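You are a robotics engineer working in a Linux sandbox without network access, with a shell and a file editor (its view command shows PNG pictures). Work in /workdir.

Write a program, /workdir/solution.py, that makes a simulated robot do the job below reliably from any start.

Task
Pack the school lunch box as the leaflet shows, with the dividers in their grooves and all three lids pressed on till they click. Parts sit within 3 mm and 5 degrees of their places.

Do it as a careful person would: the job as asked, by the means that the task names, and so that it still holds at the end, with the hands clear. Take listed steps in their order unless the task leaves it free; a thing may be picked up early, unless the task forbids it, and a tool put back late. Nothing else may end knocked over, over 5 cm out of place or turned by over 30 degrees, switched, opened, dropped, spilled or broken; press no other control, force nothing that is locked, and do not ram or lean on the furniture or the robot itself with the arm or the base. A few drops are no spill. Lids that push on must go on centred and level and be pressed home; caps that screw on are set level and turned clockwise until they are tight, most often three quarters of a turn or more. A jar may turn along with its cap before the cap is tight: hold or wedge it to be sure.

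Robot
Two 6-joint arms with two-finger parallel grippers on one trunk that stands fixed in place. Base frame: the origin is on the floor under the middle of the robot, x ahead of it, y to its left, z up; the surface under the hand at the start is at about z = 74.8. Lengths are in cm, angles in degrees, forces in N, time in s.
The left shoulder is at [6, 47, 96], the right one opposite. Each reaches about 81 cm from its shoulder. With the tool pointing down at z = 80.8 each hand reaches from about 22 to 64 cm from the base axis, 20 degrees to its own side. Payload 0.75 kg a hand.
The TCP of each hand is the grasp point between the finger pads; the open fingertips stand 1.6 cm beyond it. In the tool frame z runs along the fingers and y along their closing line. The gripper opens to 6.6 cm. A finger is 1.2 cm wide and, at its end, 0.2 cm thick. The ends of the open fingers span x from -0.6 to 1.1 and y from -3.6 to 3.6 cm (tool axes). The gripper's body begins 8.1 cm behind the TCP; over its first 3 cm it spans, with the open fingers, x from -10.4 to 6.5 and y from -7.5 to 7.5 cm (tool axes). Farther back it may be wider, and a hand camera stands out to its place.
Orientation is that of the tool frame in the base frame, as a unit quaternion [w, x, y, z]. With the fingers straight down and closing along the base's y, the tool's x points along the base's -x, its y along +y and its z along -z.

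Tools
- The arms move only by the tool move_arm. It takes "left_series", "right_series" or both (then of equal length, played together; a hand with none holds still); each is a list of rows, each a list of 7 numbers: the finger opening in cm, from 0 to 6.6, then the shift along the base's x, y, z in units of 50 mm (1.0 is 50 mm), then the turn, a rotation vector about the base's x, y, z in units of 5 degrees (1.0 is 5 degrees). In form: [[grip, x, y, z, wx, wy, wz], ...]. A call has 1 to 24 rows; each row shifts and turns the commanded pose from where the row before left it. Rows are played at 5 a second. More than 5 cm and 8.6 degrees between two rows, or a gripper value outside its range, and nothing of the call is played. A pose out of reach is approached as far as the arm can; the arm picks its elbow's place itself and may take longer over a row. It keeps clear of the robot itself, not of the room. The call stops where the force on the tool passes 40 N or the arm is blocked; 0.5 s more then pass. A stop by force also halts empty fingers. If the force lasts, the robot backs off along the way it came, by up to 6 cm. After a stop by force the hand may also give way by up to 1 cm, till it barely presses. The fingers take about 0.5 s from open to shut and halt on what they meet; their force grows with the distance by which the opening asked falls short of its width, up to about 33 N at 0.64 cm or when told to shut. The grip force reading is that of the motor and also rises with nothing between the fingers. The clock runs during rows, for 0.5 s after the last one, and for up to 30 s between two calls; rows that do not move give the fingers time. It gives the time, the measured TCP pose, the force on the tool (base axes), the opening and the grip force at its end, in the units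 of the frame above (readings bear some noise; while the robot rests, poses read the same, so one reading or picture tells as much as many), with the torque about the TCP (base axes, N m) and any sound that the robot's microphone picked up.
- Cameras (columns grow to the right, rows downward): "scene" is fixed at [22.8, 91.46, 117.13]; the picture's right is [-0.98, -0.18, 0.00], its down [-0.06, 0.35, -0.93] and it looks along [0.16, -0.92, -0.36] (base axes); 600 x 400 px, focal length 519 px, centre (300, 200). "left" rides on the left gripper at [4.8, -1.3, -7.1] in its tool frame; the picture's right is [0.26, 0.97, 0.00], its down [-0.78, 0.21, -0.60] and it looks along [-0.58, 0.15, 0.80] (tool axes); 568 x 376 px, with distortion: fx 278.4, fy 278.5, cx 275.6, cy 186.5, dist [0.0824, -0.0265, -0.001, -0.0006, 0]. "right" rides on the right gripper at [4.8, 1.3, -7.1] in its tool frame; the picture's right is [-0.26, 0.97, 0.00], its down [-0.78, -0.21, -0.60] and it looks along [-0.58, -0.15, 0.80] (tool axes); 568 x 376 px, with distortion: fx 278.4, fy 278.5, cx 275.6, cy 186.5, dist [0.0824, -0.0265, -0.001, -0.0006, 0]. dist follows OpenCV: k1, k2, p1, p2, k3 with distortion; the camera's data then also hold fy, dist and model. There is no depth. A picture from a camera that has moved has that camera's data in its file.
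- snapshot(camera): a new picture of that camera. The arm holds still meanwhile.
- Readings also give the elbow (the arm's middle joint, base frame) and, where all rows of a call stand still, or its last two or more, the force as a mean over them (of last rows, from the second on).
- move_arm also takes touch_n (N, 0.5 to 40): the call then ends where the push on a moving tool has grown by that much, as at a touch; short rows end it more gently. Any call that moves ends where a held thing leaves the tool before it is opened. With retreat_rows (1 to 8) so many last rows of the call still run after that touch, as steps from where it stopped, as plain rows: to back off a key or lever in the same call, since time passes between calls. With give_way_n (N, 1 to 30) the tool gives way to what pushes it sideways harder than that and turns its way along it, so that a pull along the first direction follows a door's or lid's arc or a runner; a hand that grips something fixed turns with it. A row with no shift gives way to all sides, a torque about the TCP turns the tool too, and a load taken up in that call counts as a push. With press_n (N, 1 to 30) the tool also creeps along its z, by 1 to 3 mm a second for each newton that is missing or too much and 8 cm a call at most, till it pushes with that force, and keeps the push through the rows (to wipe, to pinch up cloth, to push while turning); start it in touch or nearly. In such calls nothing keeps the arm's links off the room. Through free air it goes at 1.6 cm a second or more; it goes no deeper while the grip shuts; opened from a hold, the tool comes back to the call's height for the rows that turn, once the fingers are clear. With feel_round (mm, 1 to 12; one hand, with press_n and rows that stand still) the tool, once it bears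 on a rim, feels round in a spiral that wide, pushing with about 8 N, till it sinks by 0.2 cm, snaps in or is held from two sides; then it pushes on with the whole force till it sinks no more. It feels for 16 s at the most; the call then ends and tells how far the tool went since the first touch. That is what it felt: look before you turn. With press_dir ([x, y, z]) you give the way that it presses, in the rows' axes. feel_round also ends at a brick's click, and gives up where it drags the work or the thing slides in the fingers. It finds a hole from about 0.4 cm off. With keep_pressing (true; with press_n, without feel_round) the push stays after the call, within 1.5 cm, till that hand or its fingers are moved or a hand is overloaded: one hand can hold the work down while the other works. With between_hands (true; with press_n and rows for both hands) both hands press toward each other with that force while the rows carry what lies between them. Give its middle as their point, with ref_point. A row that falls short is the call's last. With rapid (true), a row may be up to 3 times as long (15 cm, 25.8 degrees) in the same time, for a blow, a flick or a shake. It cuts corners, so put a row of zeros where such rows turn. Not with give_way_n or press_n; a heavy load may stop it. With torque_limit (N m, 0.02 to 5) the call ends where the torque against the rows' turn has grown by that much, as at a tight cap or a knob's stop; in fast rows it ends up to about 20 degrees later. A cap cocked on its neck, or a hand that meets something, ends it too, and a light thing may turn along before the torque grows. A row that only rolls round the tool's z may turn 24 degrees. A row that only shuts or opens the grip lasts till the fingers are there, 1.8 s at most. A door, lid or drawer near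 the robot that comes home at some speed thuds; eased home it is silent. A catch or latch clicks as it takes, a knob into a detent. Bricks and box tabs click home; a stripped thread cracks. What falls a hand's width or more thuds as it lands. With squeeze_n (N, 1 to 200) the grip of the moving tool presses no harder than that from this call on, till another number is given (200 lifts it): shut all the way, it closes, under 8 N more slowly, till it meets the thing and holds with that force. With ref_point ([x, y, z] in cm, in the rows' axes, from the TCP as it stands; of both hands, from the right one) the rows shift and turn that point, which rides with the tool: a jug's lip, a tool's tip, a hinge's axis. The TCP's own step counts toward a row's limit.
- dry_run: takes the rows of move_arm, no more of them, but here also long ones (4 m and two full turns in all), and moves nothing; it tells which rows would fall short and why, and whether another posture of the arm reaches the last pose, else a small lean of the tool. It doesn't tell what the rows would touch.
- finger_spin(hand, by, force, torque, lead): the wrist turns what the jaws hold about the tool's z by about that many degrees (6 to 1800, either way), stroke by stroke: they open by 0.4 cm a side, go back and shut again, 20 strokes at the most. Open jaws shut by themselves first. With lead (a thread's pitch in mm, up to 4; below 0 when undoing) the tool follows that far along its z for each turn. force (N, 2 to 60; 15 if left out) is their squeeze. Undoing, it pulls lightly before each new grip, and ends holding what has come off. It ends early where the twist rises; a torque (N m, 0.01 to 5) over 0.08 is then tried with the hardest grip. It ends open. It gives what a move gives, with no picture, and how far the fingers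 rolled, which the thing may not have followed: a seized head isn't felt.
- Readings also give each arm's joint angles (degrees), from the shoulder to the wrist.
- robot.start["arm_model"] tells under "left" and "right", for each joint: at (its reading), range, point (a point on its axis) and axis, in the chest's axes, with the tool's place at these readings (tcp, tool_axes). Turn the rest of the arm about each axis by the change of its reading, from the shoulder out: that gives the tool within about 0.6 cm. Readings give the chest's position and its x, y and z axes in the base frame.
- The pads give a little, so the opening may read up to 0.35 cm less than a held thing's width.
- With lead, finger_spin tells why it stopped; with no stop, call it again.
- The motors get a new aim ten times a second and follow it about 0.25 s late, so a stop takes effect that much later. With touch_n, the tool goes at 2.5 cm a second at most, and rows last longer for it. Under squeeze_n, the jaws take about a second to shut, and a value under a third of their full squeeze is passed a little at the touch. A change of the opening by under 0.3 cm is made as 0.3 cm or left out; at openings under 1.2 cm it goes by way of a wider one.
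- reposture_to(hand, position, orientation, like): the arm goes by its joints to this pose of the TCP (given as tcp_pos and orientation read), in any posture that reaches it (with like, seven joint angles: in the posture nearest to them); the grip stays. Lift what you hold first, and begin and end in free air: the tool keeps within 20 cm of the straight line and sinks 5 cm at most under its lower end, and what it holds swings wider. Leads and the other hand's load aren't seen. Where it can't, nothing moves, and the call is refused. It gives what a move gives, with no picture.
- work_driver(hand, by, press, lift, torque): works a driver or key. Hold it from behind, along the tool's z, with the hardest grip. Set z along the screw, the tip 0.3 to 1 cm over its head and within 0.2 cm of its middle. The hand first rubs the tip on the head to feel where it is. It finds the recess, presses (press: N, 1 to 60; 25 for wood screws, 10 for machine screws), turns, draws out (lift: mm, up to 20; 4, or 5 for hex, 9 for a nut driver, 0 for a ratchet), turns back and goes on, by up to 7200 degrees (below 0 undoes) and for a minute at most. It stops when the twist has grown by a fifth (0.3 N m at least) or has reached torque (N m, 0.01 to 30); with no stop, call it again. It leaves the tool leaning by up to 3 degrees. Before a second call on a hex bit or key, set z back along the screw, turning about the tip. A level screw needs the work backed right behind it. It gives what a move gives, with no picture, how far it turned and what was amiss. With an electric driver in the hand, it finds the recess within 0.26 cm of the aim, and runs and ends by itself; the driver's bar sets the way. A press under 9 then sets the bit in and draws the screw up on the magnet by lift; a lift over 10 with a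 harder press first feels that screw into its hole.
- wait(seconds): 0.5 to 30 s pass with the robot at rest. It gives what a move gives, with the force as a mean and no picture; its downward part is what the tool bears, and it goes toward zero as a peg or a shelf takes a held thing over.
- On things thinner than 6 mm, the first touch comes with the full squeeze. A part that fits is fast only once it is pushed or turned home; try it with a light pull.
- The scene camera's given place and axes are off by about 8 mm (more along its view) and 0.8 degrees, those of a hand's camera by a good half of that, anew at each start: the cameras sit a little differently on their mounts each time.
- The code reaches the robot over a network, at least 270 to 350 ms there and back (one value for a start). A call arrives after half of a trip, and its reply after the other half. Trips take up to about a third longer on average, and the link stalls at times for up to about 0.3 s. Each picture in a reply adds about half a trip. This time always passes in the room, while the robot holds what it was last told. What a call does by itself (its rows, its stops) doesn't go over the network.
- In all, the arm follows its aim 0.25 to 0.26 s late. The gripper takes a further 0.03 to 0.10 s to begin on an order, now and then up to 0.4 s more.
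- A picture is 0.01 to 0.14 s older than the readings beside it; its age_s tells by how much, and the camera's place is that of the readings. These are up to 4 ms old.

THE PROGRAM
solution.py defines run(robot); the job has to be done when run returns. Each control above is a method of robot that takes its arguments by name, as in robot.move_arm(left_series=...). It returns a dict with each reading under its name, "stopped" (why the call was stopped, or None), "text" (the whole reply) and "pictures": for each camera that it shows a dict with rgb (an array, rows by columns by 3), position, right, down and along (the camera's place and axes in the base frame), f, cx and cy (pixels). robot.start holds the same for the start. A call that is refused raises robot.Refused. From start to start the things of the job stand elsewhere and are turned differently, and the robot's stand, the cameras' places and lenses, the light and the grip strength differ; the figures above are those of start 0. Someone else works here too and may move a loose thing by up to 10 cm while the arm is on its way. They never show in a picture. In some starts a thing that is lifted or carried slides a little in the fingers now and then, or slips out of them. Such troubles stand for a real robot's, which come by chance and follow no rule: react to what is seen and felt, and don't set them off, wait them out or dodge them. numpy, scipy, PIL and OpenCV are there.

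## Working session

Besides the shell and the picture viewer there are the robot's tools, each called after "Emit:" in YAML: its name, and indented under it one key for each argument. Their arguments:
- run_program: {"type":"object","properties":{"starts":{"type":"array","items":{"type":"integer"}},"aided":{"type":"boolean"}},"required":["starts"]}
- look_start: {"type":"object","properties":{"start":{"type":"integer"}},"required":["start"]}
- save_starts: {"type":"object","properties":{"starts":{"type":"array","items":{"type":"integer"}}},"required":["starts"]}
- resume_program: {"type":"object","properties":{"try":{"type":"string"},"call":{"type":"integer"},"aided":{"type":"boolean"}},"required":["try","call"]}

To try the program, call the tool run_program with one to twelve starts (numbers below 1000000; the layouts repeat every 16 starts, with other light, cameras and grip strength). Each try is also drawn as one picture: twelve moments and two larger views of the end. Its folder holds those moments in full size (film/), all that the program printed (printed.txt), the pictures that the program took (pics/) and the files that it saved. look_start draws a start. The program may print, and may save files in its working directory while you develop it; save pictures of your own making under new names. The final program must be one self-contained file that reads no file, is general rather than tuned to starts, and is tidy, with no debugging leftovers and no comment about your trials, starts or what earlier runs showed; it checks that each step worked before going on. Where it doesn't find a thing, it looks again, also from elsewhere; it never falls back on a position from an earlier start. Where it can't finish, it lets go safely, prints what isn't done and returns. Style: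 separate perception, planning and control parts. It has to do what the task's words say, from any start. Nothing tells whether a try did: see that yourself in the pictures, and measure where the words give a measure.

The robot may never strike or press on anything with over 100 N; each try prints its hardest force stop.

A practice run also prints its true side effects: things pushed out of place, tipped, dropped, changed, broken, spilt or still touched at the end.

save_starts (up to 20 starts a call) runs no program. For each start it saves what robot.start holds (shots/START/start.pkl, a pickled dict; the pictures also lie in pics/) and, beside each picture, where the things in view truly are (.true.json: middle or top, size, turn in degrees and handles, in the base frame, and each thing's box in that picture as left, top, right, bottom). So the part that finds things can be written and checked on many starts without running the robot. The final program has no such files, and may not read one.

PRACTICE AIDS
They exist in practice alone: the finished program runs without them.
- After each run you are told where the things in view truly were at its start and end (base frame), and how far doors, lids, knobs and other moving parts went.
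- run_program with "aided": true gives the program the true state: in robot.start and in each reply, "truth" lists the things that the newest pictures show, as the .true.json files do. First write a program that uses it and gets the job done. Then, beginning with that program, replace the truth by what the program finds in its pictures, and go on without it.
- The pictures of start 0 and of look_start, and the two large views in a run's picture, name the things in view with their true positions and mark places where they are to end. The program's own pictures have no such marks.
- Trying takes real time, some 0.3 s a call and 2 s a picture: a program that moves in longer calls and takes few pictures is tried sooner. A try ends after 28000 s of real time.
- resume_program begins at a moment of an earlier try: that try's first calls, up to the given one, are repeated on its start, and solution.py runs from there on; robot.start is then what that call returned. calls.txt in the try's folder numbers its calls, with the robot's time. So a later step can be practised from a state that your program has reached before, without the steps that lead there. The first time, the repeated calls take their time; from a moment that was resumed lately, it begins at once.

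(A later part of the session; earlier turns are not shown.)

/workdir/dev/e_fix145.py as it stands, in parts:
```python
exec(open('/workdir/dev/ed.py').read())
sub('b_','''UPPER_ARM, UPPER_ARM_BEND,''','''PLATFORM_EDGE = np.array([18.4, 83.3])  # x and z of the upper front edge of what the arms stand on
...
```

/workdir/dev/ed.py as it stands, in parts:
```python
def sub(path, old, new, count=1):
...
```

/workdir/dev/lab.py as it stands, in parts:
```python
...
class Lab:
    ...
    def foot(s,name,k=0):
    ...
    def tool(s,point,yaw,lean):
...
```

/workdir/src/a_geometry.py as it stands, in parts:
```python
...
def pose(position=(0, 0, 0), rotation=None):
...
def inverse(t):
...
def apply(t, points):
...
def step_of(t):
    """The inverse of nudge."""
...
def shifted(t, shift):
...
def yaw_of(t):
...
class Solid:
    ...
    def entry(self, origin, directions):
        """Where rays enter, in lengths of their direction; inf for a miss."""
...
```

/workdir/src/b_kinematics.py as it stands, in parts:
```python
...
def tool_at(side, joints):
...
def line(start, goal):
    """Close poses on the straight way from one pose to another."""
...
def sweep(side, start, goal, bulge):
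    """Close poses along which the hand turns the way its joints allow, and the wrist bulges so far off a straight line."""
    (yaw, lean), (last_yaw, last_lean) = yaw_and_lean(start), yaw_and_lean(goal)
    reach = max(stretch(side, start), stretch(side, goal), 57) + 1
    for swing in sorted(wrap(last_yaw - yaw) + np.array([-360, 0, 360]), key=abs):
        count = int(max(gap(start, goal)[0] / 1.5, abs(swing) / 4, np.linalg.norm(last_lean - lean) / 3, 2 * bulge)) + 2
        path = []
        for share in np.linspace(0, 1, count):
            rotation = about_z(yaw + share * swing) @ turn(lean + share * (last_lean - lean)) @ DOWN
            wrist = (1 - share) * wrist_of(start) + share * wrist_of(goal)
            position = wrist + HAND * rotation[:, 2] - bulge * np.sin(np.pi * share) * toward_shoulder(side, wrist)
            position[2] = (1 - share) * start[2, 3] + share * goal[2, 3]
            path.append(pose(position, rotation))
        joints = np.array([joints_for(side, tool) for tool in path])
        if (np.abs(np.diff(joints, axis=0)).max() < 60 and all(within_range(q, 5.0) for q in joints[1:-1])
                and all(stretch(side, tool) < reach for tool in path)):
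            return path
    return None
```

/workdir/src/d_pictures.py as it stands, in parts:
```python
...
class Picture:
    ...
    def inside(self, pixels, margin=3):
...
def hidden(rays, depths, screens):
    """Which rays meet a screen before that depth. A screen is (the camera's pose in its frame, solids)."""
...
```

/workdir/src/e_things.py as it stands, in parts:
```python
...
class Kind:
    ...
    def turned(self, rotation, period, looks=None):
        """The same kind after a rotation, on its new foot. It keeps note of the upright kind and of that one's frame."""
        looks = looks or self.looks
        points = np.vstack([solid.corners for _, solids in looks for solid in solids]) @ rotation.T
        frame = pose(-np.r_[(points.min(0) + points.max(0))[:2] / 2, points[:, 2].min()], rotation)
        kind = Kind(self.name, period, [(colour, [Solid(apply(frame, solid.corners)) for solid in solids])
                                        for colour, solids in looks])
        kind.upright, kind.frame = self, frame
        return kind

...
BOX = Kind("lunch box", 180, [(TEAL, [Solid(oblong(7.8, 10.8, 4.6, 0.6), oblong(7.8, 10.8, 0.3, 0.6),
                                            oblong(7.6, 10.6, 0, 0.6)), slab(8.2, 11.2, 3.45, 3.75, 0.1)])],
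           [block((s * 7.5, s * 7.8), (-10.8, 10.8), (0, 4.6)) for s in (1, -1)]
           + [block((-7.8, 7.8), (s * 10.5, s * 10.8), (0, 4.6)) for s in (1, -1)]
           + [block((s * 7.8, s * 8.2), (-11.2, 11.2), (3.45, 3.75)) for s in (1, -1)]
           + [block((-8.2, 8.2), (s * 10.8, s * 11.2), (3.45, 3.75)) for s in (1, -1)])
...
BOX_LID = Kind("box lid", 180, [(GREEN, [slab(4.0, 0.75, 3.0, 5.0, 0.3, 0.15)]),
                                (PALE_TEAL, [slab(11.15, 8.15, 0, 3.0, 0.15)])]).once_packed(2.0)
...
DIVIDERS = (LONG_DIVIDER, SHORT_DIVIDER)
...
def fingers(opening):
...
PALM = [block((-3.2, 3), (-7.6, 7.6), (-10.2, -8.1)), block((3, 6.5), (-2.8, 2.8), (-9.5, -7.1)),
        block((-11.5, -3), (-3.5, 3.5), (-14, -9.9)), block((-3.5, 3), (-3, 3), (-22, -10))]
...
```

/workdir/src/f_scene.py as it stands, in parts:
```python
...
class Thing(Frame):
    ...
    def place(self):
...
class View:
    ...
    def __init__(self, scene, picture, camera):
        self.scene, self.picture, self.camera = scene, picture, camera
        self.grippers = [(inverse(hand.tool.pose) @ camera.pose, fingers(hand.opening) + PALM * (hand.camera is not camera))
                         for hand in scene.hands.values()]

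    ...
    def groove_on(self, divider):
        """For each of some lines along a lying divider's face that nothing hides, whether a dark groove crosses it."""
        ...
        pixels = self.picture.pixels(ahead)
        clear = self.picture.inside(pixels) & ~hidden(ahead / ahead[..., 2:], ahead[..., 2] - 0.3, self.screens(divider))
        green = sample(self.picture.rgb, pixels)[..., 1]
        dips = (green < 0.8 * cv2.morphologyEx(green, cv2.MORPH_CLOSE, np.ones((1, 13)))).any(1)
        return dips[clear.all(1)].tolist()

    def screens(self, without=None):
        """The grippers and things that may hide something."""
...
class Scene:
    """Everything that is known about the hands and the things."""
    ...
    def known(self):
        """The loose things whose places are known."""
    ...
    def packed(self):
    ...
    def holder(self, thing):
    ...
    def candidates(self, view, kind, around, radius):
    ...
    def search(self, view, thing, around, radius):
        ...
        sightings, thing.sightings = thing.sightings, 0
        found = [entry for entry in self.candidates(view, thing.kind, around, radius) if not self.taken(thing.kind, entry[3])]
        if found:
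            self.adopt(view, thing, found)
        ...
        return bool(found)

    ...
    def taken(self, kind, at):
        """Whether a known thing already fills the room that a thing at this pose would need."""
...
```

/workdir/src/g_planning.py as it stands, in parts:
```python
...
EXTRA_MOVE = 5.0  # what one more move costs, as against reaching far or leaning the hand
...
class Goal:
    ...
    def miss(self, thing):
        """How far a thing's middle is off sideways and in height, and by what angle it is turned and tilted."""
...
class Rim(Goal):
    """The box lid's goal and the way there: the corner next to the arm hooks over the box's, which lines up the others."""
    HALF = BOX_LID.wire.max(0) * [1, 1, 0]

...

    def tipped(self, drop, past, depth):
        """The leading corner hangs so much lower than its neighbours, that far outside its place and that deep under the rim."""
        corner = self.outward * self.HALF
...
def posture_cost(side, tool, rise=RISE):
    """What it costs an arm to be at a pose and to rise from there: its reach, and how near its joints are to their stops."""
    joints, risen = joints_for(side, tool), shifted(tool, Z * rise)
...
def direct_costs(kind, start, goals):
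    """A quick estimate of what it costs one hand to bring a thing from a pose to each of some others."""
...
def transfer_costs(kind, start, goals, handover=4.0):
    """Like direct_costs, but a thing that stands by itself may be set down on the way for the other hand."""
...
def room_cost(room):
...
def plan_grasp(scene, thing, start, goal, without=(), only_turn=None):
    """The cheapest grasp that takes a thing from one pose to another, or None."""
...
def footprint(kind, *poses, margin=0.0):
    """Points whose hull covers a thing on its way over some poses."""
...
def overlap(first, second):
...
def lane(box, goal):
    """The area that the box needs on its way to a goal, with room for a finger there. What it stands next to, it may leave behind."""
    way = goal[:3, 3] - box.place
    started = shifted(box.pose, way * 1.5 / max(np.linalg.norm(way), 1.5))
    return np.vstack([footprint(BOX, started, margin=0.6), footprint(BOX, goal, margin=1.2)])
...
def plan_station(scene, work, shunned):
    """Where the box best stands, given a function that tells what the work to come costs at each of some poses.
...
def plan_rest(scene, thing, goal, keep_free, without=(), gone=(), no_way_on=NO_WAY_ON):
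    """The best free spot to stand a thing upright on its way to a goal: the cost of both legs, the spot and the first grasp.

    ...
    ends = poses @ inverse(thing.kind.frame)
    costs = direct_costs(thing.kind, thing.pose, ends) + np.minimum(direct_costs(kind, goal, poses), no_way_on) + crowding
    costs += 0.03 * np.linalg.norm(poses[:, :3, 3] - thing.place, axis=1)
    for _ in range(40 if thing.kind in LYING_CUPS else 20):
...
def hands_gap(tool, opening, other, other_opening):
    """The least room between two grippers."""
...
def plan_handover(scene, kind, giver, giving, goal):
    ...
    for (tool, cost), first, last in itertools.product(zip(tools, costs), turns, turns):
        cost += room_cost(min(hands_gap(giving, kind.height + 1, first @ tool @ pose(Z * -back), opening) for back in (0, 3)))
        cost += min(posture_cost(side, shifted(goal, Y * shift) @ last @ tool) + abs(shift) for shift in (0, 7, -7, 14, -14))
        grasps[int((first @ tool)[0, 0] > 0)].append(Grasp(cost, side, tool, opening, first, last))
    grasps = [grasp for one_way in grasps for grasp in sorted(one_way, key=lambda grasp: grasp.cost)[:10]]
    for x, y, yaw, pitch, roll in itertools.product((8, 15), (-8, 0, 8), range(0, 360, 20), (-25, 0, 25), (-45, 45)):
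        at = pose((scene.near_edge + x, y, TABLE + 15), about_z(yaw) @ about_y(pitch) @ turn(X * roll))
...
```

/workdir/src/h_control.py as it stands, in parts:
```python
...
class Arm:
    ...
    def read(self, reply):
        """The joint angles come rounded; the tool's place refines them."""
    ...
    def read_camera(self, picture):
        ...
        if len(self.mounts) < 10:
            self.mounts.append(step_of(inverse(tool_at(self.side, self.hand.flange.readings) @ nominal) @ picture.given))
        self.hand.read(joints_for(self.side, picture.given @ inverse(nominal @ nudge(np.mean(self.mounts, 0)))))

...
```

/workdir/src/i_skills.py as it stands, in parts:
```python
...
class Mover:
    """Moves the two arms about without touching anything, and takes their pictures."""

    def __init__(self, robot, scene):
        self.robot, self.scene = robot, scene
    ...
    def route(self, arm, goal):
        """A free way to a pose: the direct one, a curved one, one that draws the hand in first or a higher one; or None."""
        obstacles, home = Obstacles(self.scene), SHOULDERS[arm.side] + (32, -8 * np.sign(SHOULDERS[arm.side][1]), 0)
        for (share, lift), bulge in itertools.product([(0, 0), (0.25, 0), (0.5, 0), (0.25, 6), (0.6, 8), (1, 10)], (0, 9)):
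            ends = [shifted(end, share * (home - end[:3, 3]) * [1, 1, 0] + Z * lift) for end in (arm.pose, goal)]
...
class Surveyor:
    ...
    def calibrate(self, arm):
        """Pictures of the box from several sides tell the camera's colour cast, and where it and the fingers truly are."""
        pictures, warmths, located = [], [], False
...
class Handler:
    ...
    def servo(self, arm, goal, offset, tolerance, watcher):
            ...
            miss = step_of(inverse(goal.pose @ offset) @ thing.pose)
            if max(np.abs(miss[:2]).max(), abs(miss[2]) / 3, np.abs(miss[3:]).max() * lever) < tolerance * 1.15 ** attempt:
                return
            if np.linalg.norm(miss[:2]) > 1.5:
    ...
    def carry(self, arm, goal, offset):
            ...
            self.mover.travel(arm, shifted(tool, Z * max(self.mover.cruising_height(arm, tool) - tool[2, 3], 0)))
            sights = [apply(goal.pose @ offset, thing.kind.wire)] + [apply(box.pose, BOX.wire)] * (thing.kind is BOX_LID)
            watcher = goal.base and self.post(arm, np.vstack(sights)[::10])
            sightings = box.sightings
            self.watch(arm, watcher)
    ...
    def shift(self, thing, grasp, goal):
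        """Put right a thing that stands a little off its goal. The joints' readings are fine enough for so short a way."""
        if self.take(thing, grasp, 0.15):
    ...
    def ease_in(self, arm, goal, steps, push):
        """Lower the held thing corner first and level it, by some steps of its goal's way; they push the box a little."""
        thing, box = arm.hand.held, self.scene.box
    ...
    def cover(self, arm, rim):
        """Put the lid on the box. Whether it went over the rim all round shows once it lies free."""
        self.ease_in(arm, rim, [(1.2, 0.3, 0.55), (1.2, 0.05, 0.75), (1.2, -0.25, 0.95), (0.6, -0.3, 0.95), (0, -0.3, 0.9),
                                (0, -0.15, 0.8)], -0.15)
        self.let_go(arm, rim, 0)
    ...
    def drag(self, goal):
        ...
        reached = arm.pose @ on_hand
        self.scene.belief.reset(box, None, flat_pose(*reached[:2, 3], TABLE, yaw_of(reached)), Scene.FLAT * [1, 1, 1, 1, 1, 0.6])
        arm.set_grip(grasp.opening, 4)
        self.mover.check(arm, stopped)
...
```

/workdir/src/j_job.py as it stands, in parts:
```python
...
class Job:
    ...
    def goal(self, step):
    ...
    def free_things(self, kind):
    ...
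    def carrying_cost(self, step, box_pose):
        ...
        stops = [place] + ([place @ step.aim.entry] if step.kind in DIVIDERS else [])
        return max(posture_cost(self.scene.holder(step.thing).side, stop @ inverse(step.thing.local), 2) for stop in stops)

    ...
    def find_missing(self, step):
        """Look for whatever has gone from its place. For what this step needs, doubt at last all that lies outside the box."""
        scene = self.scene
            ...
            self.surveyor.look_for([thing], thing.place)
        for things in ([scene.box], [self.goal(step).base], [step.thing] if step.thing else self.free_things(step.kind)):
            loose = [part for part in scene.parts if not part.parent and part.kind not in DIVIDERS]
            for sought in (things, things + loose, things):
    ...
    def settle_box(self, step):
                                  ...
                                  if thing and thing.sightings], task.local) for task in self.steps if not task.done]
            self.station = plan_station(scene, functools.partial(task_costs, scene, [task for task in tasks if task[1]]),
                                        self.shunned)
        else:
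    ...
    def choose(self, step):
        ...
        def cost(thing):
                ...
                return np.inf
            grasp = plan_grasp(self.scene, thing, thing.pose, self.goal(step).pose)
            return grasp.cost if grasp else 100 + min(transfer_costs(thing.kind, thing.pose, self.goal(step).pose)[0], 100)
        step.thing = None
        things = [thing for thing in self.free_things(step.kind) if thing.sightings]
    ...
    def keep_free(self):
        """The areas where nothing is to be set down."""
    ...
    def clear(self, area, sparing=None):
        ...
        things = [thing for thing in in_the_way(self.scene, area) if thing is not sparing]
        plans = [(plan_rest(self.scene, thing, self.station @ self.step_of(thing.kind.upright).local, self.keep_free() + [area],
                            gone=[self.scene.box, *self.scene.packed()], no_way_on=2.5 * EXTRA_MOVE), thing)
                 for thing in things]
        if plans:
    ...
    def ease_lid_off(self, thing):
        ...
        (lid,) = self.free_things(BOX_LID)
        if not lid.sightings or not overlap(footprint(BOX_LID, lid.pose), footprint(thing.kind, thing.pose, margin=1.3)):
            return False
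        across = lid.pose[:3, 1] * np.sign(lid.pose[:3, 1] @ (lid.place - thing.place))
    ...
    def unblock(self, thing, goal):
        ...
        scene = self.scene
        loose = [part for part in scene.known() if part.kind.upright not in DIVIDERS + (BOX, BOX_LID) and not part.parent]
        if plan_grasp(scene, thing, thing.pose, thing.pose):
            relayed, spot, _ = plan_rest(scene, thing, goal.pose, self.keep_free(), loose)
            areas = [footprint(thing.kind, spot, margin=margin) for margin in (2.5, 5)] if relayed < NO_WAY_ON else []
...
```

```bash
cd /workdir && cat > dev/e_tidy.py <<'E'
exec(open('/workdir/dev/ed.py').read())
sub('b_','"""Close poses along which the hand turns the way its joints allow, and the wrist bulges so far off a straight line."""',
 '"""Close poses along which the hand turns as its joints allow, and the wrist bulges off a straight line."""')
sub('e_','"""The same kind after a rotation, on its new foot. It keeps note of the upright kind and of that one\'s frame."""',
 '"""The same kind after a rotation, on its new foot. It keeps note of the upright kind and its frame."""')
sub('f_','''        self.grippers = [(inverse(hand.tool.pose) @ camera.pose, fingers(hand.opening) + PALM * (hand.camera is not camera))
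                         for hand in scene.hands.values()]''',
'''        self.grippers = [(inverse(hand.tool.pose) @ camera.pose,
                          fingers(hand.opening) + PALM * (hand.camera is not camera)) for hand in scene.hands.values()]''')
sub('f_','''        clear = self.picture.inside(pixels) & ~hidden(ahead / ahead[..., 2:], ahead[..., 2] - 0.3, self.screens(divider))
''','''        clear = self.picture.inside(pixels)
        clear &= ~hidden(ahead / ahead[..., 2:], ahead[..., 2] - 0.3, self.screens(divider))
''')
sub('f_','''        found = [entry for entry in self.candidates(view, thing.kind, around, radius) if not self.taken(thing.kind, entry[3])]''',
'''        found = [entry for entry in self.candidates(view, thing.kind, around, radius)
                 if not self.taken(thing.kind, entry[3])]''')
sub('g_','"""The box lid\'s goal and the way there: the corner next to the arm hooks over the box\'s, which lines up the others."""',
 '"""The box lid\'s goal and the way there: the corner next to the arm hooks on first, which lines up the others."""')
sub('g_','''"""The leading corner hangs so much lower than its neighbours, that far outside its place and that deep under the rim."""''',
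 '''"""The leading corner hangs so much lower than its neighbours; it is that far outside its place,
        and that deep under the rim."""''')
sub('g_','"""What it costs an arm to be at a pose and to rise from there: its reach, and how near its joints are to their stops."""',
 '"""What it costs an arm to be at a pose and to rise from there, by its reach and its joints\' stops."""')
sub('g_','''"""The area that the box needs on its way to a goal, with room for a finger there. What it stands next to, it may leave behind."""''',
 '''"""The area that the box needs on its way to a goal, with room for a finger there.

    What it stands next to, it may leave behind."""''')
sub('g_','"""The best free spot to stand a thing upright on its way to a goal: the cost of both legs, the spot and the first grasp.',
 '"""Where best to stand a thing upright on its way to a goal: the cost of both legs, the spot and the first grasp.')
sub('g_','''    costs = direct_costs(thing.kind, thing.pose, ends) + np.minimum(direct_costs(kind, goal, poses), no_way_on) + crowding
    costs += 0.03 *''','''    costs = direct_costs(thing.kind, thing.pose, ends) + np.minimum(direct_costs(kind, goal, poses), no_way_on)
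    costs += crowding + 0.03 *''')
sub('g_','''        cost += room_cost(min(hands_gap(giving, kind.height + 1, first @ tool @ pose(Z * -back), opening) for back in (0, 3)))
        cost += min(posture_cost(side, shifted(goal, Y * shift) @ last @ tool) + abs(shift) for shift in (0, 7, -7, 14, -14))
''','''        cost += room_cost(min(hands_gap(giving, kind.height + 1, first @ tool @ pose(Z * -back), opening)
                              for back in (0, 3)))
        cost += min(posture_cost(side, shifted(goal, Y * shift) @ last @ tool) + abs(shift)
                    for shift in (0, 7, -7, 14, -14))
''')
sub('h_','''            self.mounts.append(step_of(inverse(tool_at(self.side, self.hand.flange.readings) @ nominal) @ picture.given))
''','''            expected = tool_at(self.side, self.hand.flange.readings) @ nominal
            self.mounts.append(step_of(inverse(expected) @ picture.given))
''')
sub('i_','"""A free way to a pose: the direct one, a curved one, one that draws the hand in first or a higher one; or None."""',
 '"""A free way to a pose, be it direct, curved, with the hand drawn in first or higher up; or None."""')
sub('i_','''        for (share, lift), bulge in itertools.product([(0, 0), (0.25, 0), (0.5, 0), (0.25, 6), (0.6, 8), (1, 10)], (0, 9)):''',
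'''        for (share, lift), bulge in itertools.product(self.DETOURS, (0, 9)):''')
sub('i_','''    """Moves the two arms about without touching anything, and takes their pictures."""
''','''    """Moves the two arms about without touching anything, and takes their pictures."""
    DETOURS = [(0, 0), (0.25, 0), (0.5, 0), (0.25, 6), (0.6, 8), (1, 10)]  # by what share drawn in, and how far lifted
''')
sub('i_','''"""Pictures of the box from several sides tell the camera's colour cast, and where it and the fingers truly are."""''',
 '''"""Pictures of the box from several sides tell a camera's colour cast, and where it and the fingers are."""''')
sub('i_','''            if max(np.abs(miss[:2]).max(), abs(miss[2]) / 3, np.abs(miss[3:]).max() * lever) < tolerance * 1.15 ** attempt:
''','''            if np.abs(miss * [1, 1, 1 / 3, lever, lever, lever]).max() < tolerance * 1.15 ** attempt:
''')
sub('i_','''            sights = [apply(goal.pose @ offset, thing.kind.wire)] + [apply(box.pose, BOX.wire)] * (thing.kind is BOX_LID)
''','''            sights = [apply(goal.pose @ offset, thing.kind.wire)]
            sights += [apply(box.pose, BOX.wire)] * (thing.kind is BOX_LID)
''')
sub('i_','''"""Put right a thing that stands a little off its goal. The joints' readings are fine enough for so short a way."""''',
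 '''"""Put right a thing that stands a little off its goal. For so short a way the joints' readings will do."""''')
sub('i_','''"""Lower the held thing corner first and level it, by some steps of its goal's way; they push the box a little."""''',
 '''"""Lower the held thing corner first and level it, by steps of its goal's way that push the box a little."""''')
sub('i_','''(0.6, -0.3, 0.95), (0, -0.3, 0.9),
                                (0, -0.15, 0.8)], -0.15)''','''(0.6, -0.3, 0.95),
                                (0, -0.3, 0.9), (0, -0.15, 0.8)], -0.15)''')
sub('i_','''yaw_of(reached)), Scene.FLAT * [1, 1, 1, 1, 1, 0.6])''','''yaw_of(reached)),
                                Scene.FLAT * [1, 1, 1, 1, 1, 0.6])''')
sub('j_','''        return max(posture_cost(self.scene.holder(step.thing).side, stop @ inverse(step.thing.local), 2) for stop in stops)''',
'''        side = self.scene.holder(step.thing).side
        return max(posture_cost(side, stop @ inverse(step.thing.local), 2) for stop in stops)''')
sub('j_','''"""Look for whatever has gone from its place. For what this step needs, doubt at last all that lies outside the box."""''',
 '''"""Look for whatever has gone from its place. To find what a step needs, doubt at last all outside the box."""''')
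sub('j_','''        for things in ([scene.box], [self.goal(step).base], [step.thing] if step.thing else self.free_things(step.kind)):
''','''        wanted = [step.thing] if step.thing else self.free_things(step.kind)
        for things in ([scene.box], [self.goal(step).base], wanted):
''')
sub('j_','''            self.station = plan_station(scene, functools.partial(task_costs, scene, [task for task in tasks if task[1]]),
                                        self.shunned)''','''            work = functools.partial(task_costs, scene, [task for task in tasks if task[1]])
            self.station = plan_station(scene, work, self.shunned)''')
sub('j_','''            grasp = plan_grasp(self.scene, thing, thing.pose, self.goal(step).pose)
            return grasp.cost if grasp else 100 + min(transfer_costs(thing.kind, thing.pose, self.goal(step).pose)[0], 100)
        step.thing = None''','''            grasp = plan_grasp(self.scene, thing, thing.pose, place)
            return grasp.cost if grasp else 100 + min(transfer_costs(thing.kind, thing.pose, place)[0], 100)
        step.thing, place = None, self.goal(step).pose''')
sub('j_','''        plans = [(plan_rest(self.scene, thing, self.station @ self.step_of(thing.kind.upright).local, self.keep_free() + [area],
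                            gone=[self.scene.box, *self.scene.packed()], no_way_on=2.5 * EXTRA_MOVE), thing)
                 for thing in things]''','''        gone = [self.scene.box, *self.scene.packed()]
        plans = [(plan_rest(self.scene, thing, self.station @ self.step_of(thing.kind.upright).local,
                            self.keep_free() + [area], gone=gone, no_way_on=2.5 * EXTRA_MOVE), thing)
                 for thing in things]''')
sub('j_','''        if not lid.sightings or not overlap(footprint(BOX_LID, lid.pose), footprint(thing.kind, thing.pose, margin=1.3)):
''','''        room = footprint(thing.kind, thing.pose, margin=1.3)
        if not lid.sightings or not overlap(footprint(BOX_LID, lid.pose), room):
''')
sub('j_','''        loose = [part for part in scene.known() if part.kind.upright not in DIVIDERS + (BOX, BOX_LID) and not part.parent]
''','''        loose = [part for part in scene.known()
                 if part.kind.upright not in DIVIDERS + (BOX, BOX_LID) and not part.parent]
''')
E
python3 dev/e_tidy.py; grep -n '.\{121,\}' src/*.py; python3 dev/unused.py; sed -n 80,200p dev/trace.py | cut -c1-260
```

```text
def run
undefined set()
    if np.abs(e).max()>.3: note('  go',s.side,'err',e,s.reply[s.side+'_ft_force'])
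traced(Arm,'go',_go,False)
traced(Arm,'set_grip',lambda r,s,w,*a,**k:note('  grip',s.side,w,'->',s.hand.opening,s.reply[s.side+'_finger_force']) if w==0 else None,False)
traced(Arm,'push',lambda r,s,f:note('  push',f,s.pose[:3,3]),False)
traced(Arm,'anchor')
for n in ('take','set_down','slot_in','drag','shift','slide','press'): traced(Handler,n)
traced(Handler,'servo',lambda r,s,arm,goal,off,*a:note('  servo',step_of(inverse(goal.pose@off)@arm.hand.held.pose)),False)
traced(Handler,'cover'); traced(Job,'uncover'); traced(Job,'review')
_ends=Goal.ends
def ends(s,d):
    r=_ends(s,d)
    if TR.scene.holder(d): note('  ends',r.ravel(),TR.rel(d))
    return r
Goal.ends=ends
_let_go=Handler.let_go
def let_go(s,arm,goal,fall):
    t=arm.hand.held
    if goal.base: s.mover.view(arm) if DEVLOOK else 0; note('LETGO',t.kind.name,'fall %.2f'%fall,TR.rel(t))
    _let_go(s,arm,goal,fall)
Handler.let_go=let_go; DEVLOOK=True
traced(Handler,'inspect',lambda r,s,t:note('INSPECT',t.kind.name,TR.rel(t)),False)
traced(Surveyor,'calibrate',lambda r,s,arm:note('offsets',arm.hand.flange.offsets,'w%.2f'%arm.hand.warmth,TR.rel(s.scene.box)))
def _census(ts):
    out=[]; b=TR.true(TR.scene.box)
    for t in ts:
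        x=TR.true(t) if t.sightings else None
        if not x or not b: out.append((t.kind.name,t.sightings)); continue
        e=t.middle-x['centre']-np.r_[TR.scene.box.place[:2]-b['centre'][:2],0]
        if t.sightings<3 or np.linalg.norm(e[:2])>1.1 or abs(e[2])>.4 or abs(tilt_of(t.pose)-x['tilt'])>5: out.append((t.kind.name,t.sightings,str(e),round(tilt_of(t.pose)),x['tilt']))
    note('found',len(TR.log),out)
traced(Surveyor,'look_for',lambda r,s,ts,*a,**k:_census(ts))
traced(Surveyor,'begin',lambda r,s:_census(s.scene.parts),False)
traced(Job,'pack',lambda r,s,st:note('DONE',st.thing.kind.name,TR.rel(st.thing)),False)
for n in ('move_to','put_back'): traced(Job,n)
_print=print
def print(*a,**k):
    if 'file' not in k: note('PRINT',*a)
    if 'file' in k or not str(a[0]).startswith('Going on'): _print(*a,**k)
_run=run
def run(robot):
    try: _run(Spy(robot))
    except Exception: note(traceback.format_exc()); _print('CRASH',traceback.format_exc()[-600:])
    finally:
        note('END real',round(time.time()-TR.t0),'cpu',round(time.process_time()),'pictures',TR.npic,'MB',resource.getrusage(resource.RUSAGE_SELF).ru_maxrss//1024); pickle.dump(TR.moves,open('moves.pkl','wb'))
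TR.moves=[]
_follow=Arm.follow
def follow(s,path,pace=3.5,free=True,**k):
    rec=dict(side=s.side,call=TR.calls,start=s.hand.flange.readings.copy(),target=s.hand.readings_for(path[-1]),terms=s.joints.terms.copy(),free=free,pace=pace,held=s.hand.held and s.hand.held.kind.name)
    play=s.play
    def p(commands,**o): rec['commands']=np.array([joints_for(s.side,c) for c in commands]); return play(commands,**o)
    s.play=p
    try: r=_follow(s,path,pace,free,**k)
    finally: del s.play
    rec.update(end=s.hand.flange.readings.copy(),stopped=r,force=s.reply[s.side+'_ft_force']); TR.moves.append(rec); return r
Arm.follow=follow
```

```bash
cd /workdir && cat src/*.py > solution.py && python3 -m py_compile solution.py && rm -rf __pycache__ && cp -r src backup/src_k && wc solution.py && df -h /workdir | tail -1
```

```text
  3089  18249 154813 solution.py
/dev/vda        252G   15G   67G  19% /
```

Emit:
run_program:
  starts: [160,161,162,163,164,165,166,167,168,169]

```text
start 160: the program ran to its end; ended at 2115 s after 850 calls; force stops 0; side effects: none; picture: runs/026_start160/film.png
truly, at the start (base frame, cm): teal lunch box middle [46.2, 3.8, 77.1], turned -90.0 degrees; long divider middle [34.7, 38.8, 78.0], turned 0.0 degrees; short divider middle [34.4, 24.6, 78.0], turned 0.0 degrees; long divider middle [39.0, 38.8, 78.0], turned 0.0 degrees; short divider middle [38.7, 24.6, 78.0], turned 0.0 degrees; freezer block middle [57.5, -20.4, 76.8], turned 0.0 degrees; sandwich quarter middle [33.2, -6.5, 76.2], turned 9.0 degrees; sandwich quarter middle [35.2, -36.7, 77.4], turned -90.0 degrees; purple snack pot middle [49.0, -16.4, 78.5], turned -90.0 degrees; yellow snack pot middle [49.0, -26.2, 78.5], turned -90.0 degrees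; satsuma middle [41.6, -21.9, 78.0], turned -90.0 degrees; chocolate muffin middle [41.6, -30.5, 78.3], turned -90.0 degrees; purple pot lid middle [31.0, -27.2, 76.4], turned 133.0 degrees; yellow pot lid middle [49.0, -36.0, 76.6], turned -90.0 degrees; lunch box lid middle [51.4, 33.8, 78.5], turned -90.0 degrees; grey snack board middle [46.2, -26.2, 75.4], turned -90.0 degrees
truly, at the end (base frame, cm): teal lunch box middle [37.0, -1.3, 77.1], turned -89.0 degrees; long divider middle [37.0, -5.1, 77.2], turned -89.0 degrees; short divider middle [36.8, 5.9, 77.2], turned -179.0 degrees; long divider middle [36.9, 2.6, 77.2], turned 91.0 degrees; short divider middle [37.1, -8.4, 77.2], turned 1.0 degrees; freezer block middle [37.0, -1.3, 76.0], turned -89.0 degrees; sandwich quarter middle [40.5, -1.2, 78.2], turned -88.0 degrees; sandwich quarter middle [33.6, -1.3, 78.2], turned -88.0 degrees; purple snack pot middle [40.6, 6.0, 77.7], turned -88.0 degrees; satsuma middle [33.4, -8.4, 77.2], turned -76.0 degrees; chocolate muffin middle [40.9, -8.3, 77.5], turned -58.0 degrees; purple pot lid middle [40.6, 6.0, 80.2], turned 47.0 degrees; yellow pot lid middle [33.0, 5.7, 80.2], turned -75.0 degrees; lunch box lid middle [37.0, -1.3, 81.1], turned -89.0 degrees; white draining board middle [46.5, 33.8, 76.0], turned -90.0 degrees; grey snack board middle [46.2, -26.2, 75.4], turned -90.0 degrees
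The lunch box is packed and closed.

start 161: the program ran to its end; ended at 2256 s after 807 calls; force stops 0; side effects: none; picture: runs/026_start161/film.png
truly, at the start (base frame, cm): teal lunch box middle [46.2, 13.8, 77.1], turned -90.0 degrees; long divider middle [34.7, 48.8, 78.0], turned 0.0 degrees; short divider middle [34.4, 34.6, 78.0], turned 0.0 degrees; long divider middle [39.0, 48.8, 78.0], turned 0.0 degrees; short divider middle [38.7, 34.6, 78.0], turned 0.0 degrees; freezer block middle [56.5, -10.6, 76.8], turned 0.0 degrees; sandwich quarter middle [31.6, -3.4, 77.4], turned -43.0 degrees; sandwich quarter middle [30.5, -31.3, 77.1], turned 174.0 degrees; purple snack pot middle [48.0, -6.6, 78.5], turned -90.0 degrees; yellow snack pot middle [48.0, -16.4, 78.5], turned -90.0 degrees; satsuma middle [40.6, -12.1, 78.0], turned -90.0 degrees; chocolate muffin middle [32.3, -16.7, 78.3], turned -159.0 degrees; purple pot lid middle [56.6, -26.2, 76.6], turned -90.0 degrees; yellow pot lid middle [48.1, -26.2, 76.6], turned -90.0 degrees; lunch box lid middle [51.4, 43.8, 78.5], turned -90.0 degrees; grey snack board middle [45.2, -16.4, 75.4], turned -90.0 degrees
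truly, at the end (base frame, cm): teal lunch box middle [37.8, 15.9, 77.1], turned -90.0 degrees; long divider middle [40.9, 19.7, 79.8], turned 91.0 degrees; short divider middle [34.6, 34.6, 78.0], turned 0.0 degrees; long divider middle [39.1, 48.8, 78.0], turned 0.0 degrees; short divider middle [38.9, 34.6, 78.0], turned 0.0 degrees; freezer block middle [56.5, -10.6, 76.8], turned 0.0 degrees; sandwich quarter middle [31.6, -3.4, 77.4], turned -43.0 degrees; sandwich quarter middle [30.5, -31.3, 77.1], turned 174.0 degrees; purple snack pot middle [48.0, -6.6, 78.5], turned -90.0 degrees; yellow snack pot middle [48.0, -16.4, 78.5], turned -90.0 degrees; satsuma middle [40.6, -12.1, 78.0], turned -90.0 degrees; chocolate muffin middle [32.3, -16.7, 78.3], turned -159.0 degrees; purple pot lid middle [56.6, -26.2, 76.6], turned -90.0 degrees; yellow pot lid middle [48.1, -26.2, 76.6], turned -90.0 degrees; lunch box lid middle [51.5, 43.8, 78.5], turned -90.0 degrees; white draining board middle [46.4, 43.8, 76.0], turned -90.0 degrees
Going on after a mishap: the long divider isn't where it should be.
Giving up: the long divider isn't to be seen.
Not done: long divider, long divider, short divider, short divider, freezer block, sandwich, sandwich, purple pot, yellow pot, purple pot lid, yellow pot lid, muffin, satsuma, box lid.

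start 162: the program ran to its end; ended at 2203 s after 959 calls; force stops 0; side effects: none; picture: runs/026_start162/film.png
truly, at the start (base frame, cm): teal lunch box middle [51.2, 3.8, 77.1], turned -90.0 degrees; long divider middle [39.2, 40.6, 78.0], turned -2.0 degrees; short divider middle [38.6, 26.4, 78.0], turned -2.0 degrees; long divider middle [43.5, 40.4, 78.0], turned -2.0 degrees; short divider middle [42.9, 26.3, 78.0], turned -2.0 degrees; freezer block middle [62.5, -20.4, 76.8], turned 0.0 degrees; sandwich quarter middle [38.6, -23.9, 77.4], turned -31.0 degrees; sandwich quarter middle [37.8, -36.7, 77.4], turned -94.0 degrees; purple snack pot middle [54.0, -16.4, 78.5], turned -90.0 degrees; yellow snack pot middle [54.0, -26.2, 78.5], turned -90.0 degrees; satsuma middle [36.7, 4.9, 76.8], turned 58.0 degrees; chocolate muffin middle [38.6, -15.1, 78.3], turned 20.0 degrees; purple pot lid middle [62.5, -36.0, 76.6], turned -90.0 degrees; yellow pot lid middle [54.0, -36.0, 76.6], turned -90.0 degrees; lunch box lid middle [55.8, 35.1, 78.5], turned -92.0 degrees; grey snack board middle [51.2, -26.2, 75.4], turned -90.0 degrees
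truly, at the end (base frame, cm): teal lunch box middle [42.5, 1.1, 77.1], turned -89.0 degrees; long divider middle [42.5, -2.7, 77.2], turned -89.0 degrees; short divider middle [42.4, 8.2, 77.2], turned 1.0 degrees; long divider middle [42.5, 4.9, 77.2], turned 91.0 degrees; short divider middle [42.6, -6.1, 77.2], turned 0.0 degrees; freezer block middle [42.4, 1.1, 76.0], turned -90.0 degrees; sandwich quarter middle [46.0, 1.2, 78.2], turned -89.0 degrees; sandwich quarter middle [39.0, 1.1, 78.2], turned 91.0 degrees; purple snack pot middle [46.3, 8.3, 77.7], turned -13.0 degrees; yellow snack pot middle [38.7, 8.1, 77.7], turned -29.0 degrees; satsuma middle [38.7, -6.1, 77.2], turned 75.0 degrees; chocolate muffin middle [46.3, -5.9, 77.5], turned 22.0 degrees; purple pot lid middle [46.3, 8.3, 80.2], turned 2.0 degrees; yellow pot lid middle [38.7, 8.1, 80.2], turned -14.0 degrees; lunch box lid middle [42.5, 1.1, 81.1], turned -89.0 degrees; white draining board middle [50.7, 35.2, 76.0], turned -91.0 degrees
The lunch box is packed and closed.

start 163: the program ran to its end; ended at 1895 s after 803 calls; force stops 0; side effects: none; picture: runs/026_start163/film.png
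truly, at the start (base frame, cm): teal lunch box middle [46.2, 3.8, 77.1], turned -90.0 degrees; long divider middle [34.1, 39.1, 78.0], turned -2.0 degrees; short divider middle [33.5, 24.9, 78.0], turned -2.0 degrees; long divider middle [38.4, 39.0, 78.0], turned -2.0 degrees; short divider middle [37.8, 24.8, 78.0], turned -2.0 degrees; freezer block middle [57.5, -20.4, 76.8], turned 0.0 degrees; sandwich quarter middle [35.2, -15.7, 77.4], turned -90.0 degrees; sandwich quarter middle [31.4, -41.3, 76.9], turned -99.0 degrees; purple snack pot middle [31.1, 2.3, 77.3], turned -95.0 degrees; yellow snack pot middle [49.0, -26.2, 78.5], turned -90.0 degrees; satsuma middle [41.6, -21.9, 78.0], turned -90.0 degrees; chocolate muffin middle [33.5, -23.6, 78.3], turned -140.0 degrees; purple pot lid middle [57.5, -36.0, 76.6], turned -90.0 degrees; yellow pot lid middle [49.0, -36.0, 76.6], turned -90.0 degrees; lunch box lid middle [50.7, 33.7, 78.5], turned -92.0 degrees; grey snack board middle [46.2, -26.2, 75.4], turned -90.0 degrees
truly, at the end (base frame, cm): teal lunch box middle [37.8, 1.5, 77.1], turned -89.0 degrees; long divider middle [37.8, -2.3, 77.2], turned -89.0 degrees; short divider middle [37.6, 8.7, 77.2], turned 1.0 degrees; long divider middle [37.6, 5.4, 77.2], turned 91.0 degrees; short divider middle [37.9, -5.6, 77.2], turned 1.0 degrees; freezer block middle [37.7, 1.5, 76.0], turned -88.0 degrees; sandwich quarter middle [41.2, 1.6, 78.2], turned -89.0 degrees; sandwich quarter middle [34.3, 1.4, 78.2], turned -88.0 degrees; purple snack pot middle [41.4, 8.8, 77.7], turned -87.0 degrees; satsuma middle [34.2, -5.7, 77.2], turned -74.0 degrees; chocolate muffin middle [41.7, -5.4, 77.5], turned -137.0 degrees; purple pot lid middle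 [41.4, 8.8, 80.2], turned 0.0 degrees; yellow pot lid middle [33.8, 8.7, 80.2], turned 2.0 degrees; lunch box lid middle [37.8, 1.5, 81.1], turned -89.0 degrees; white draining board middle [45.8, 33.8, 76.0], turned -91.0 degrees; grey snack board middle [46.2, -26.2, 75.4], turned -90.0 degrees
Going on after a mishap: the freezer block slipped out of the fingers.
The lunch box is packed and closed.

start 164: the program ran to its end; ended at 2057 s after 854 calls; force stops 0; side effects: none; picture: runs/026_start164/film.png
truly, at the start (base frame, cm): teal lunch box middle [46.2, 3.8, 77.1], turned -90.0 degrees; long divider middle [34.1, 40.5, 78.0], turned 1.0 degrees; short divider middle [34.2, 26.3, 78.0], turned 1.0 degrees; long divider middle [38.4, 40.6, 78.0], turned 1.0 degrees; short divider middle [38.5, 26.4, 78.0], turned 1.0 degrees; freezer block middle [57.5, -20.4, 76.8], turned 0.0 degrees; sandwich quarter middle [35.2, -15.7, 77.4], turned -90.0 degrees; sandwich quarter middle [35.2, -36.7, 77.4], turned -90.0 degrees; purple snack pot middle [49.0, -16.4, 78.5], turned -90.0 degrees; yellow snack pot middle [49.0, -26.2, 78.5], turned -90.0 degrees; satsuma middle [32.8, -26.1, 78.0], turned 17.0 degrees; chocolate muffin middle [32.7, -7.7, 77.1], turned 171.0 degrees; purple pot lid middle [57.5, -36.0, 76.6], turned -90.0 degrees; yellow pot lid middle [49.0, -36.0, 76.6], turned -90.0 degrees; lunch box lid middle [51.0, 35.9, 78.5], turned -89.0 degrees; grey snack board middle [46.2, -26.2, 75.4], turned -90.0 degrees
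truly, at the end (base frame, cm): teal lunch box middle [37.1, 0.9, 77.1], turned -90.0 degrees; long divider middle [37.2, -2.9, 77.2], turned -90.0 degrees; short divider middle [37.1, 8.0, 77.2], turned 1.0 degrees; long divider middle [37.1, 4.8, 77.2], turned 90.0 degrees; short divider middle [37.2, -6.2, 77.2], turned 0.0 degrees; freezer block middle [37.0, 0.9, 76.0], turned -90.0 degrees; sandwich quarter middle [40.6, 1.1, 78.2], turned -90.0 degrees; sandwich quarter middle [33.6, 1.0, 78.2], turned -90.0 degrees; purple snack pot middle [40.9, 8.0, 77.7], turned -89.0 degrees; satsuma middle [33.3, -6.3, 77.2], turned 19.0 degrees; chocolate muffin middle [41.2, -6.2, 77.5], turned 166.0 degrees; purple pot lid middle [40.9, 8.0, 80.2], turned 1.0 degrees; yellow pot lid middle [33.3, 7.9, 80.3], turned -75.0 degrees; lunch box lid middle [37.1, 0.9, 81.1], turned -90.0 degrees; white draining board middle [45.8, 35.8, 76.0], turned -89.0 degrees; grey snack board middle [46.2, -26.2, 75.4], turned -90.0 degrees
The lunch box is packed and closed.

start 165: the program ran to its end; ended at 1878 s after 774 calls; force stops 0; side effects: none; picture: runs/026_start165/film.png
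truly, at the start (base frame, cm): teal lunch box middle [46.2, 3.8, 77.1], turned -90.0 degrees; long divider middle [34.7, 38.8, 78.0], turned 0.0 degrees; short divider middle [34.4, 24.6, 78.0], turned 0.0 degrees; long divider middle [39.0, 38.8, 78.0], turned 0.0 degrees; short divider middle [38.7, 24.6, 78.0], turned 0.0 degrees; freezer block middle [56.2, -20.8, 76.8], turned 3.0 degrees; sandwich quarter middle [31.0, -14.8, 77.4], turned -8.0 degrees; sandwich quarter middle [34.7, -38.1, 77.4], turned -87.0 degrees; purple snack pot middle [47.6, -17.2, 78.5], turned -87.0 degrees; yellow snack pot middle [48.0, -27.0, 78.5], turned -87.0 degrees; satsuma middle [28.7, -30.5, 77.0], turned 156.0 degrees; chocolate muffin middle [40.8, -31.6, 78.3], turned -87.0 degrees; purple pot lid middle [56.9, -36.4, 76.6], turned -87.0 degrees; yellow pot lid middle [48.4, -36.8, 76.6], turned -87.0 degrees; lunch box lid middle [51.4, 33.8, 78.5], turned -90.0 degrees; grey snack board middle [45.2, -27.1, 75.4], turned -87.0 degrees
truly, at the end (base frame, cm): teal lunch box middle [37.0, 2.8, 77.1], turned -88.0 degrees; long divider middle [36.9, 6.7, 77.2], turned 92.0 degrees; short divider middle [36.7, 10.0, 77.2], turned 2.0 degrees; long divider middle [37.2, -1.0, 77.2], turned -88.0 degrees; short divider middle [37.3, -4.3, 77.2], turned 2.0 degrees; freezer block middle [36.8, 2.8, 76.0], turned -88.0 degrees; sandwich quarter middle [40.5, 3.1, 78.2], turned -88.0 degrees; sandwich quarter middle [33.5, 2.8, 78.2], turned 92.0 degrees; purple snack pot middle [40.6, 10.0, 77.7], turned -25.0 degrees; yellow snack pot middle [32.9, 9.9, 77.7], turned -24.0 degrees; satsuma middle [33.5, -4.4, 77.2], turned 54.0 degrees; chocolate muffin middle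 [41.1, -4.1, 77.5], turned -70.0 degrees; purple pot lid middle [40.6, 10.0, 80.2], turned 5.0 degrees; yellow pot lid middle [32.9, 9.9, 80.2], turned 4.0 degrees; lunch box lid middle [37.0, 2.8, 81.1], turned -88.0 degrees; white draining board middle [46.1, 33.8, 76.0], turned -90.0 degrees
Going on after a mishap: the lunch box isn't where it should be.
The lunch box is packed and closed.

start 166: the program ran to its end; ended at 1908 s after 816 calls; force stops 0; side effects: none; picture: runs/026_start166/film.png
truly, at the start (base frame, cm): teal lunch box middle [46.2, 3.8, 77.1], turned -90.0 degrees; long divider middle [33.8, 41.2, 78.0], turned 3.0 degrees; short divider middle [34.2, 27.0, 78.0], turned 3.0 degrees; long divider middle [38.1, 41.4, 78.0], turned 3.0 degrees; short divider middle [38.5, 27.2, 78.0], turned 3.0 degrees; freezer block middle [57.5, -20.4, 76.8], turned 0.0 degrees; sandwich quarter middle [33.4, -12.9, 77.4], turned 52.0 degrees; sandwich quarter middle [32.7, -39.5, 77.4], turned 34.0 degrees; purple snack pot middle [49.0, -16.4, 78.5], turned -90.0 degrees; yellow snack pot middle [49.0, -26.2, 78.5], turned -90.0 degrees; satsuma middle [33.7, -23.9, 78.0], turned -122.0 degrees; chocolate muffin middle [41.6, -30.5, 78.3], turned -90.0 degrees; purple pot lid middle [57.5, -36.0, 76.6], turned -90.0 degrees; yellow pot lid middle [49.0, -36.0, 76.6], turned -90.0 degrees; lunch box lid middle [50.8, 37.0, 78.5], turned -87.0 degrees; grey snack board middle [46.2, -26.2, 75.4], turned -90.0 degrees
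truly, at the end (base frame, cm): teal lunch box middle [37.5, 1.2, 77.1], turned -88.0 degrees; long divider middle [37.6, -2.6, 77.2], turned -88.0 degrees; short divider middle [37.3, 8.4, 77.2], turned 2.0 degrees; long divider middle [37.4, 5.1, 77.2], turned 92.0 degrees; short divider middle [37.7, -5.9, 77.2], turned 2.0 degrees; freezer block middle [37.4, 1.3, 76.0], turned -88.0 degrees; sandwich quarter middle [40.9, 1.4, 78.2], turned 92.0 degrees; sandwich quarter middle [33.9, 1.1, 78.2], turned -88.0 degrees; purple snack pot middle [41.1, 8.5, 77.7], turned -28.0 degrees; satsuma middle [34.0, -6.0, 77.2], turned -122.0 degrees; chocolate muffin middle [41.5, -5.8, 77.5], turned -73.0 degrees; purple pot lid middle [41.1, 8.5, 80.2], turned -84.0 degrees; yellow pot lid middle [33.6, 8.1, 80.2], turned 1.0 degrees; lunch box lid middle [37.5, 1.3, 81.2], turned -88.0 degrees; white draining board middle [45.6, 36.8, 76.0], turned -87.0 degrees; grey snack board middle [46.2, -26.2, 75.4], turned -90.0 degrees
Going on after a mishap: the purple pot lid isn't where it should be.
The lunch box is packed and closed.

start 167: the program ran to its end; ended at 1879 s after 779 calls; force stops 0; side effects: none; picture: runs/026_start167/film.png
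truly, at the start (base frame, cm): teal lunch box middle [46.2, 3.8, 77.1], turned -90.0 degrees; long divider middle [34.7, 38.8, 78.0], turned 0.0 degrees; short divider middle [34.4, 24.6, 78.0], turned 0.0 degrees; long divider middle [39.0, 38.8, 78.0], turned 0.0 degrees; short divider middle [38.7, 24.6, 78.0], turned 0.0 degrees; freezer block middle [56.8, -21.2, 76.8], turned -1.0 degrees; sandwich quarter middle [32.4, -6.5, 76.2], turned -47.0 degrees; sandwich quarter middle [29.4, -37.5, 77.0], turned 179.0 degrees; purple snack pot middle [48.4, -17.1, 78.5], turned -91.0 degrees; yellow snack pot middle [48.3, -26.9, 78.5], turned -91.0 degrees; satsuma middle [31.6, -26.7, 78.0], turned -85.0 degrees; chocolate muffin middle [40.8, -31.1, 78.3], turned -91.0 degrees; purple pot lid middle [56.6, -36.8, 76.6], turned -91.0 degrees; yellow pot lid middle [48.1, -36.7, 76.6], turned -91.0 degrees; lunch box lid middle [51.4, 33.8, 78.5], turned -90.0 degrees; white draining board middle [46.2, 33.8, 76.0], turned -90.0 degrees
truly, at the end (base frame, cm): teal lunch box middle [37.5, 0.1, 77.1], turned -90.0 degrees; long divider middle [37.5, -3.8, 77.2], turned -90.0 degrees; short divider middle [37.5, 7.2, 77.2], turned 1.0 degrees; long divider middle [37.5, 3.9, 77.2], turned 90.0 degrees; short divider middle [37.5, -7.1, 77.2], turned 1.0 degrees; freezer block middle [37.6, -0.1, 76.0], turned -89.0 degrees; sandwich quarter middle [41.0, 0.0, 78.2], turned -89.0 degrees; sandwich quarter middle [34.1, 0.0, 78.2], turned -89.0 degrees; purple snack pot middle [41.3, 7.1, 77.7], turned -29.0 degrees; satsuma middle [33.6, -7.1, 77.2], turned -82.0 degrees; chocolate muffin middle [41.3, -7.1, 77.5], turned -62.0 degrees; purple pot lid middle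 [41.3, 7.1, 80.2], turned -1.0 degrees; yellow pot lid middle [33.7, 7.1, 80.2], turned 2.0 degrees; lunch box lid middle [37.5, 0.1, 81.2], turned -90.0 degrees; white draining board middle [46.4, 33.8, 76.0], turned -90.0 degrees; grey snack board middle [45.5, -26.8, 75.4], turned -91.0 degrees
The lunch box is packed and closed.

start 168: the program ran to its end; ended at 2050 s after 832 calls; force stops 0; side effects: none; picture: runs/026_start168/film.png
truly, at the start (base frame, cm): teal lunch box middle [46.2, 3.8, 77.1], turned -90.0 degrees; long divider middle [34.7, 38.8, 78.0], turned 0.0 degrees; short divider middle [34.4, 24.6, 78.0], turned 0.0 degrees; long divider middle [39.0, 38.8, 78.0], turned 0.0 degrees; short divider middle [38.7, 24.6, 78.0], turned 0.0 degrees; freezer block middle [57.5, -20.4, 76.8], turned 0.0 degrees; sandwich quarter middle [35.2, -15.7, 77.4], turned -90.0 degrees; sandwich quarter middle [30.2, -40.2, 77.0], turned 4.0 degrees; purple snack pot middle [30.4, -1.8, 77.3], turned 75.0 degrees; yellow snack pot middle [49.0, -26.2, 78.5], turned -90.0 degrees; satsuma middle [41.6, -21.9, 78.0], turned -90.0 degrees; chocolate muffin middle [41.6, -30.5, 78.3], turned -90.0 degrees; purple pot lid middle [57.5, -36.0, 76.6], turned -90.0 degrees; yellow pot lid middle [32.5, -25.0, 76.6], turned 17.0 degrees; lunch box lid middle [51.4, 33.8, 78.5], turned -90.0 degrees; grey snack board middle [46.2, -26.2, 75.4], turned -90.0 degrees
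truly, at the end (base frame, cm): teal lunch box middle [37.8, 1.2, 77.1], turned -89.0 degrees; long divider middle [37.8, -2.6, 77.2], turned -89.0 degrees; short divider middle [37.6, 8.4, 77.2], turned 1.0 degrees; long divider middle [37.7, 5.1, 77.2], turned 91.0 degrees; short divider middle [37.9, -5.9, 77.2], turned 1.0 degrees; freezer block middle [37.6, 1.2, 76.0], turned -89.0 degrees; sandwich quarter middle [41.3, 1.3, 78.2], turned -89.0 degrees; sandwich quarter middle [34.3, 1.1, 78.2], turned 92.0 degrees; purple snack pot middle [41.6, 8.5, 77.7], turned 106.0 degrees; satsuma middle [34.1, -5.9, 77.2], turned -75.0 degrees; chocolate muffin middle [41.7, -5.8, 77.5], turned -61.0 degrees; purple pot lid middle [41.6, 8.5, 80.2], turned -14.0 degrees; yellow pot lid middle [33.9, 8.2, 80.2], turned -11.0 degrees; lunch box lid middle [37.8, 1.2, 81.1], turned -89.0 degrees; white draining board middle [46.4, 33.8, 76.0], turned -90.0 degrees; grey snack board middle [46.2, -26.2, 75.4], turned -90.0 degrees
The lunch box is packed and closed.

start 169: the program ran to its end; ended at 2121 s after 882 calls; force stops 0; side effects: none; picture: runs/026_start169/film.png
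truly, at the start (base frame, cm): teal lunch box middle [46.2, -6.2, 77.1], turned -90.0 degrees; long divider middle [34.3, 30.9, 78.0], turned -1.0 degrees; short divider middle [33.8, 16.7, 78.0], turned -1.0 degrees; long divider middle [38.6, 30.8, 78.0], turned -1.0 degrees; short divider middle [38.1, 16.6, 78.0], turned -1.0 degrees; freezer block middle [57.5, -30.4, 76.8], turned 0.0 degrees; sandwich quarter middle [31.7, -18.5, 76.2], turned -126.0 degrees; sandwich quarter middle [33.1, -48.3, 77.4], turned -120.0 degrees; purple snack pot middle [29.4, -38.5, 77.9], turned 75.0 degrees; yellow snack pot middle [49.0, -36.2, 78.5], turned -90.0 degrees; satsuma middle [33.3, -30.9, 78.0], turned -174.0 degrees; chocolate muffin middle [41.6, -40.5, 78.3], turned -90.0 degrees; purple pot lid middle [57.5, -46.0, 76.6], turned -90.0 degrees; yellow pot lid middle [49.0, -46.0, 76.6], turned -90.0 degrees; lunch box lid middle [50.9, 25.6, 78.5], turned -91.0 degrees; white draining board middle [45.7, 25.7, 76.0], turned -91.0 degrees
truly, at the end (base frame, cm): teal lunch box middle [37.9, -0.6, 77.1], turned -89.0 degrees; long divider middle [37.9, 3.3, 77.2], turned 91.0 degrees; short divider middle [37.8, 6.6, 77.2], turned 2.0 degrees; long divider middle [38.0, -4.5, 77.2], turned -89.0 degrees; short divider middle [38.1, -7.7, 77.2], turned 1.0 degrees; freezer block middle [37.8, -0.6, 76.0], turned -89.0 degrees; sandwich quarter middle [41.4, -0.6, 78.2], turned -89.0 degrees; sandwich quarter middle [34.4, -0.6, 78.2], turned -89.0 degrees; purple snack pot middle [41.6, 6.7, 77.7], turned -31.0 degrees; satsuma middle [34.4, -7.7, 77.2], turned -158.0 degrees; chocolate muffin middle [41.9, -7.6, 77.5], turned -43.0 degrees; purple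 pot lid middle [41.6, 6.7, 80.2], turned -3.0 degrees; yellow pot lid middle [34.1, 6.5, 80.2], turned -11.0 degrees; lunch box lid middle [37.9, -0.6, 81.1], turned -89.0 degrees; grey snack board middle [46.2, -36.2, 75.4], turned -90.0 degrees; white draining board middle [46.0, 25.6, 76.0], turned -91.0 degrees
The lunch box is packed and closed.
```

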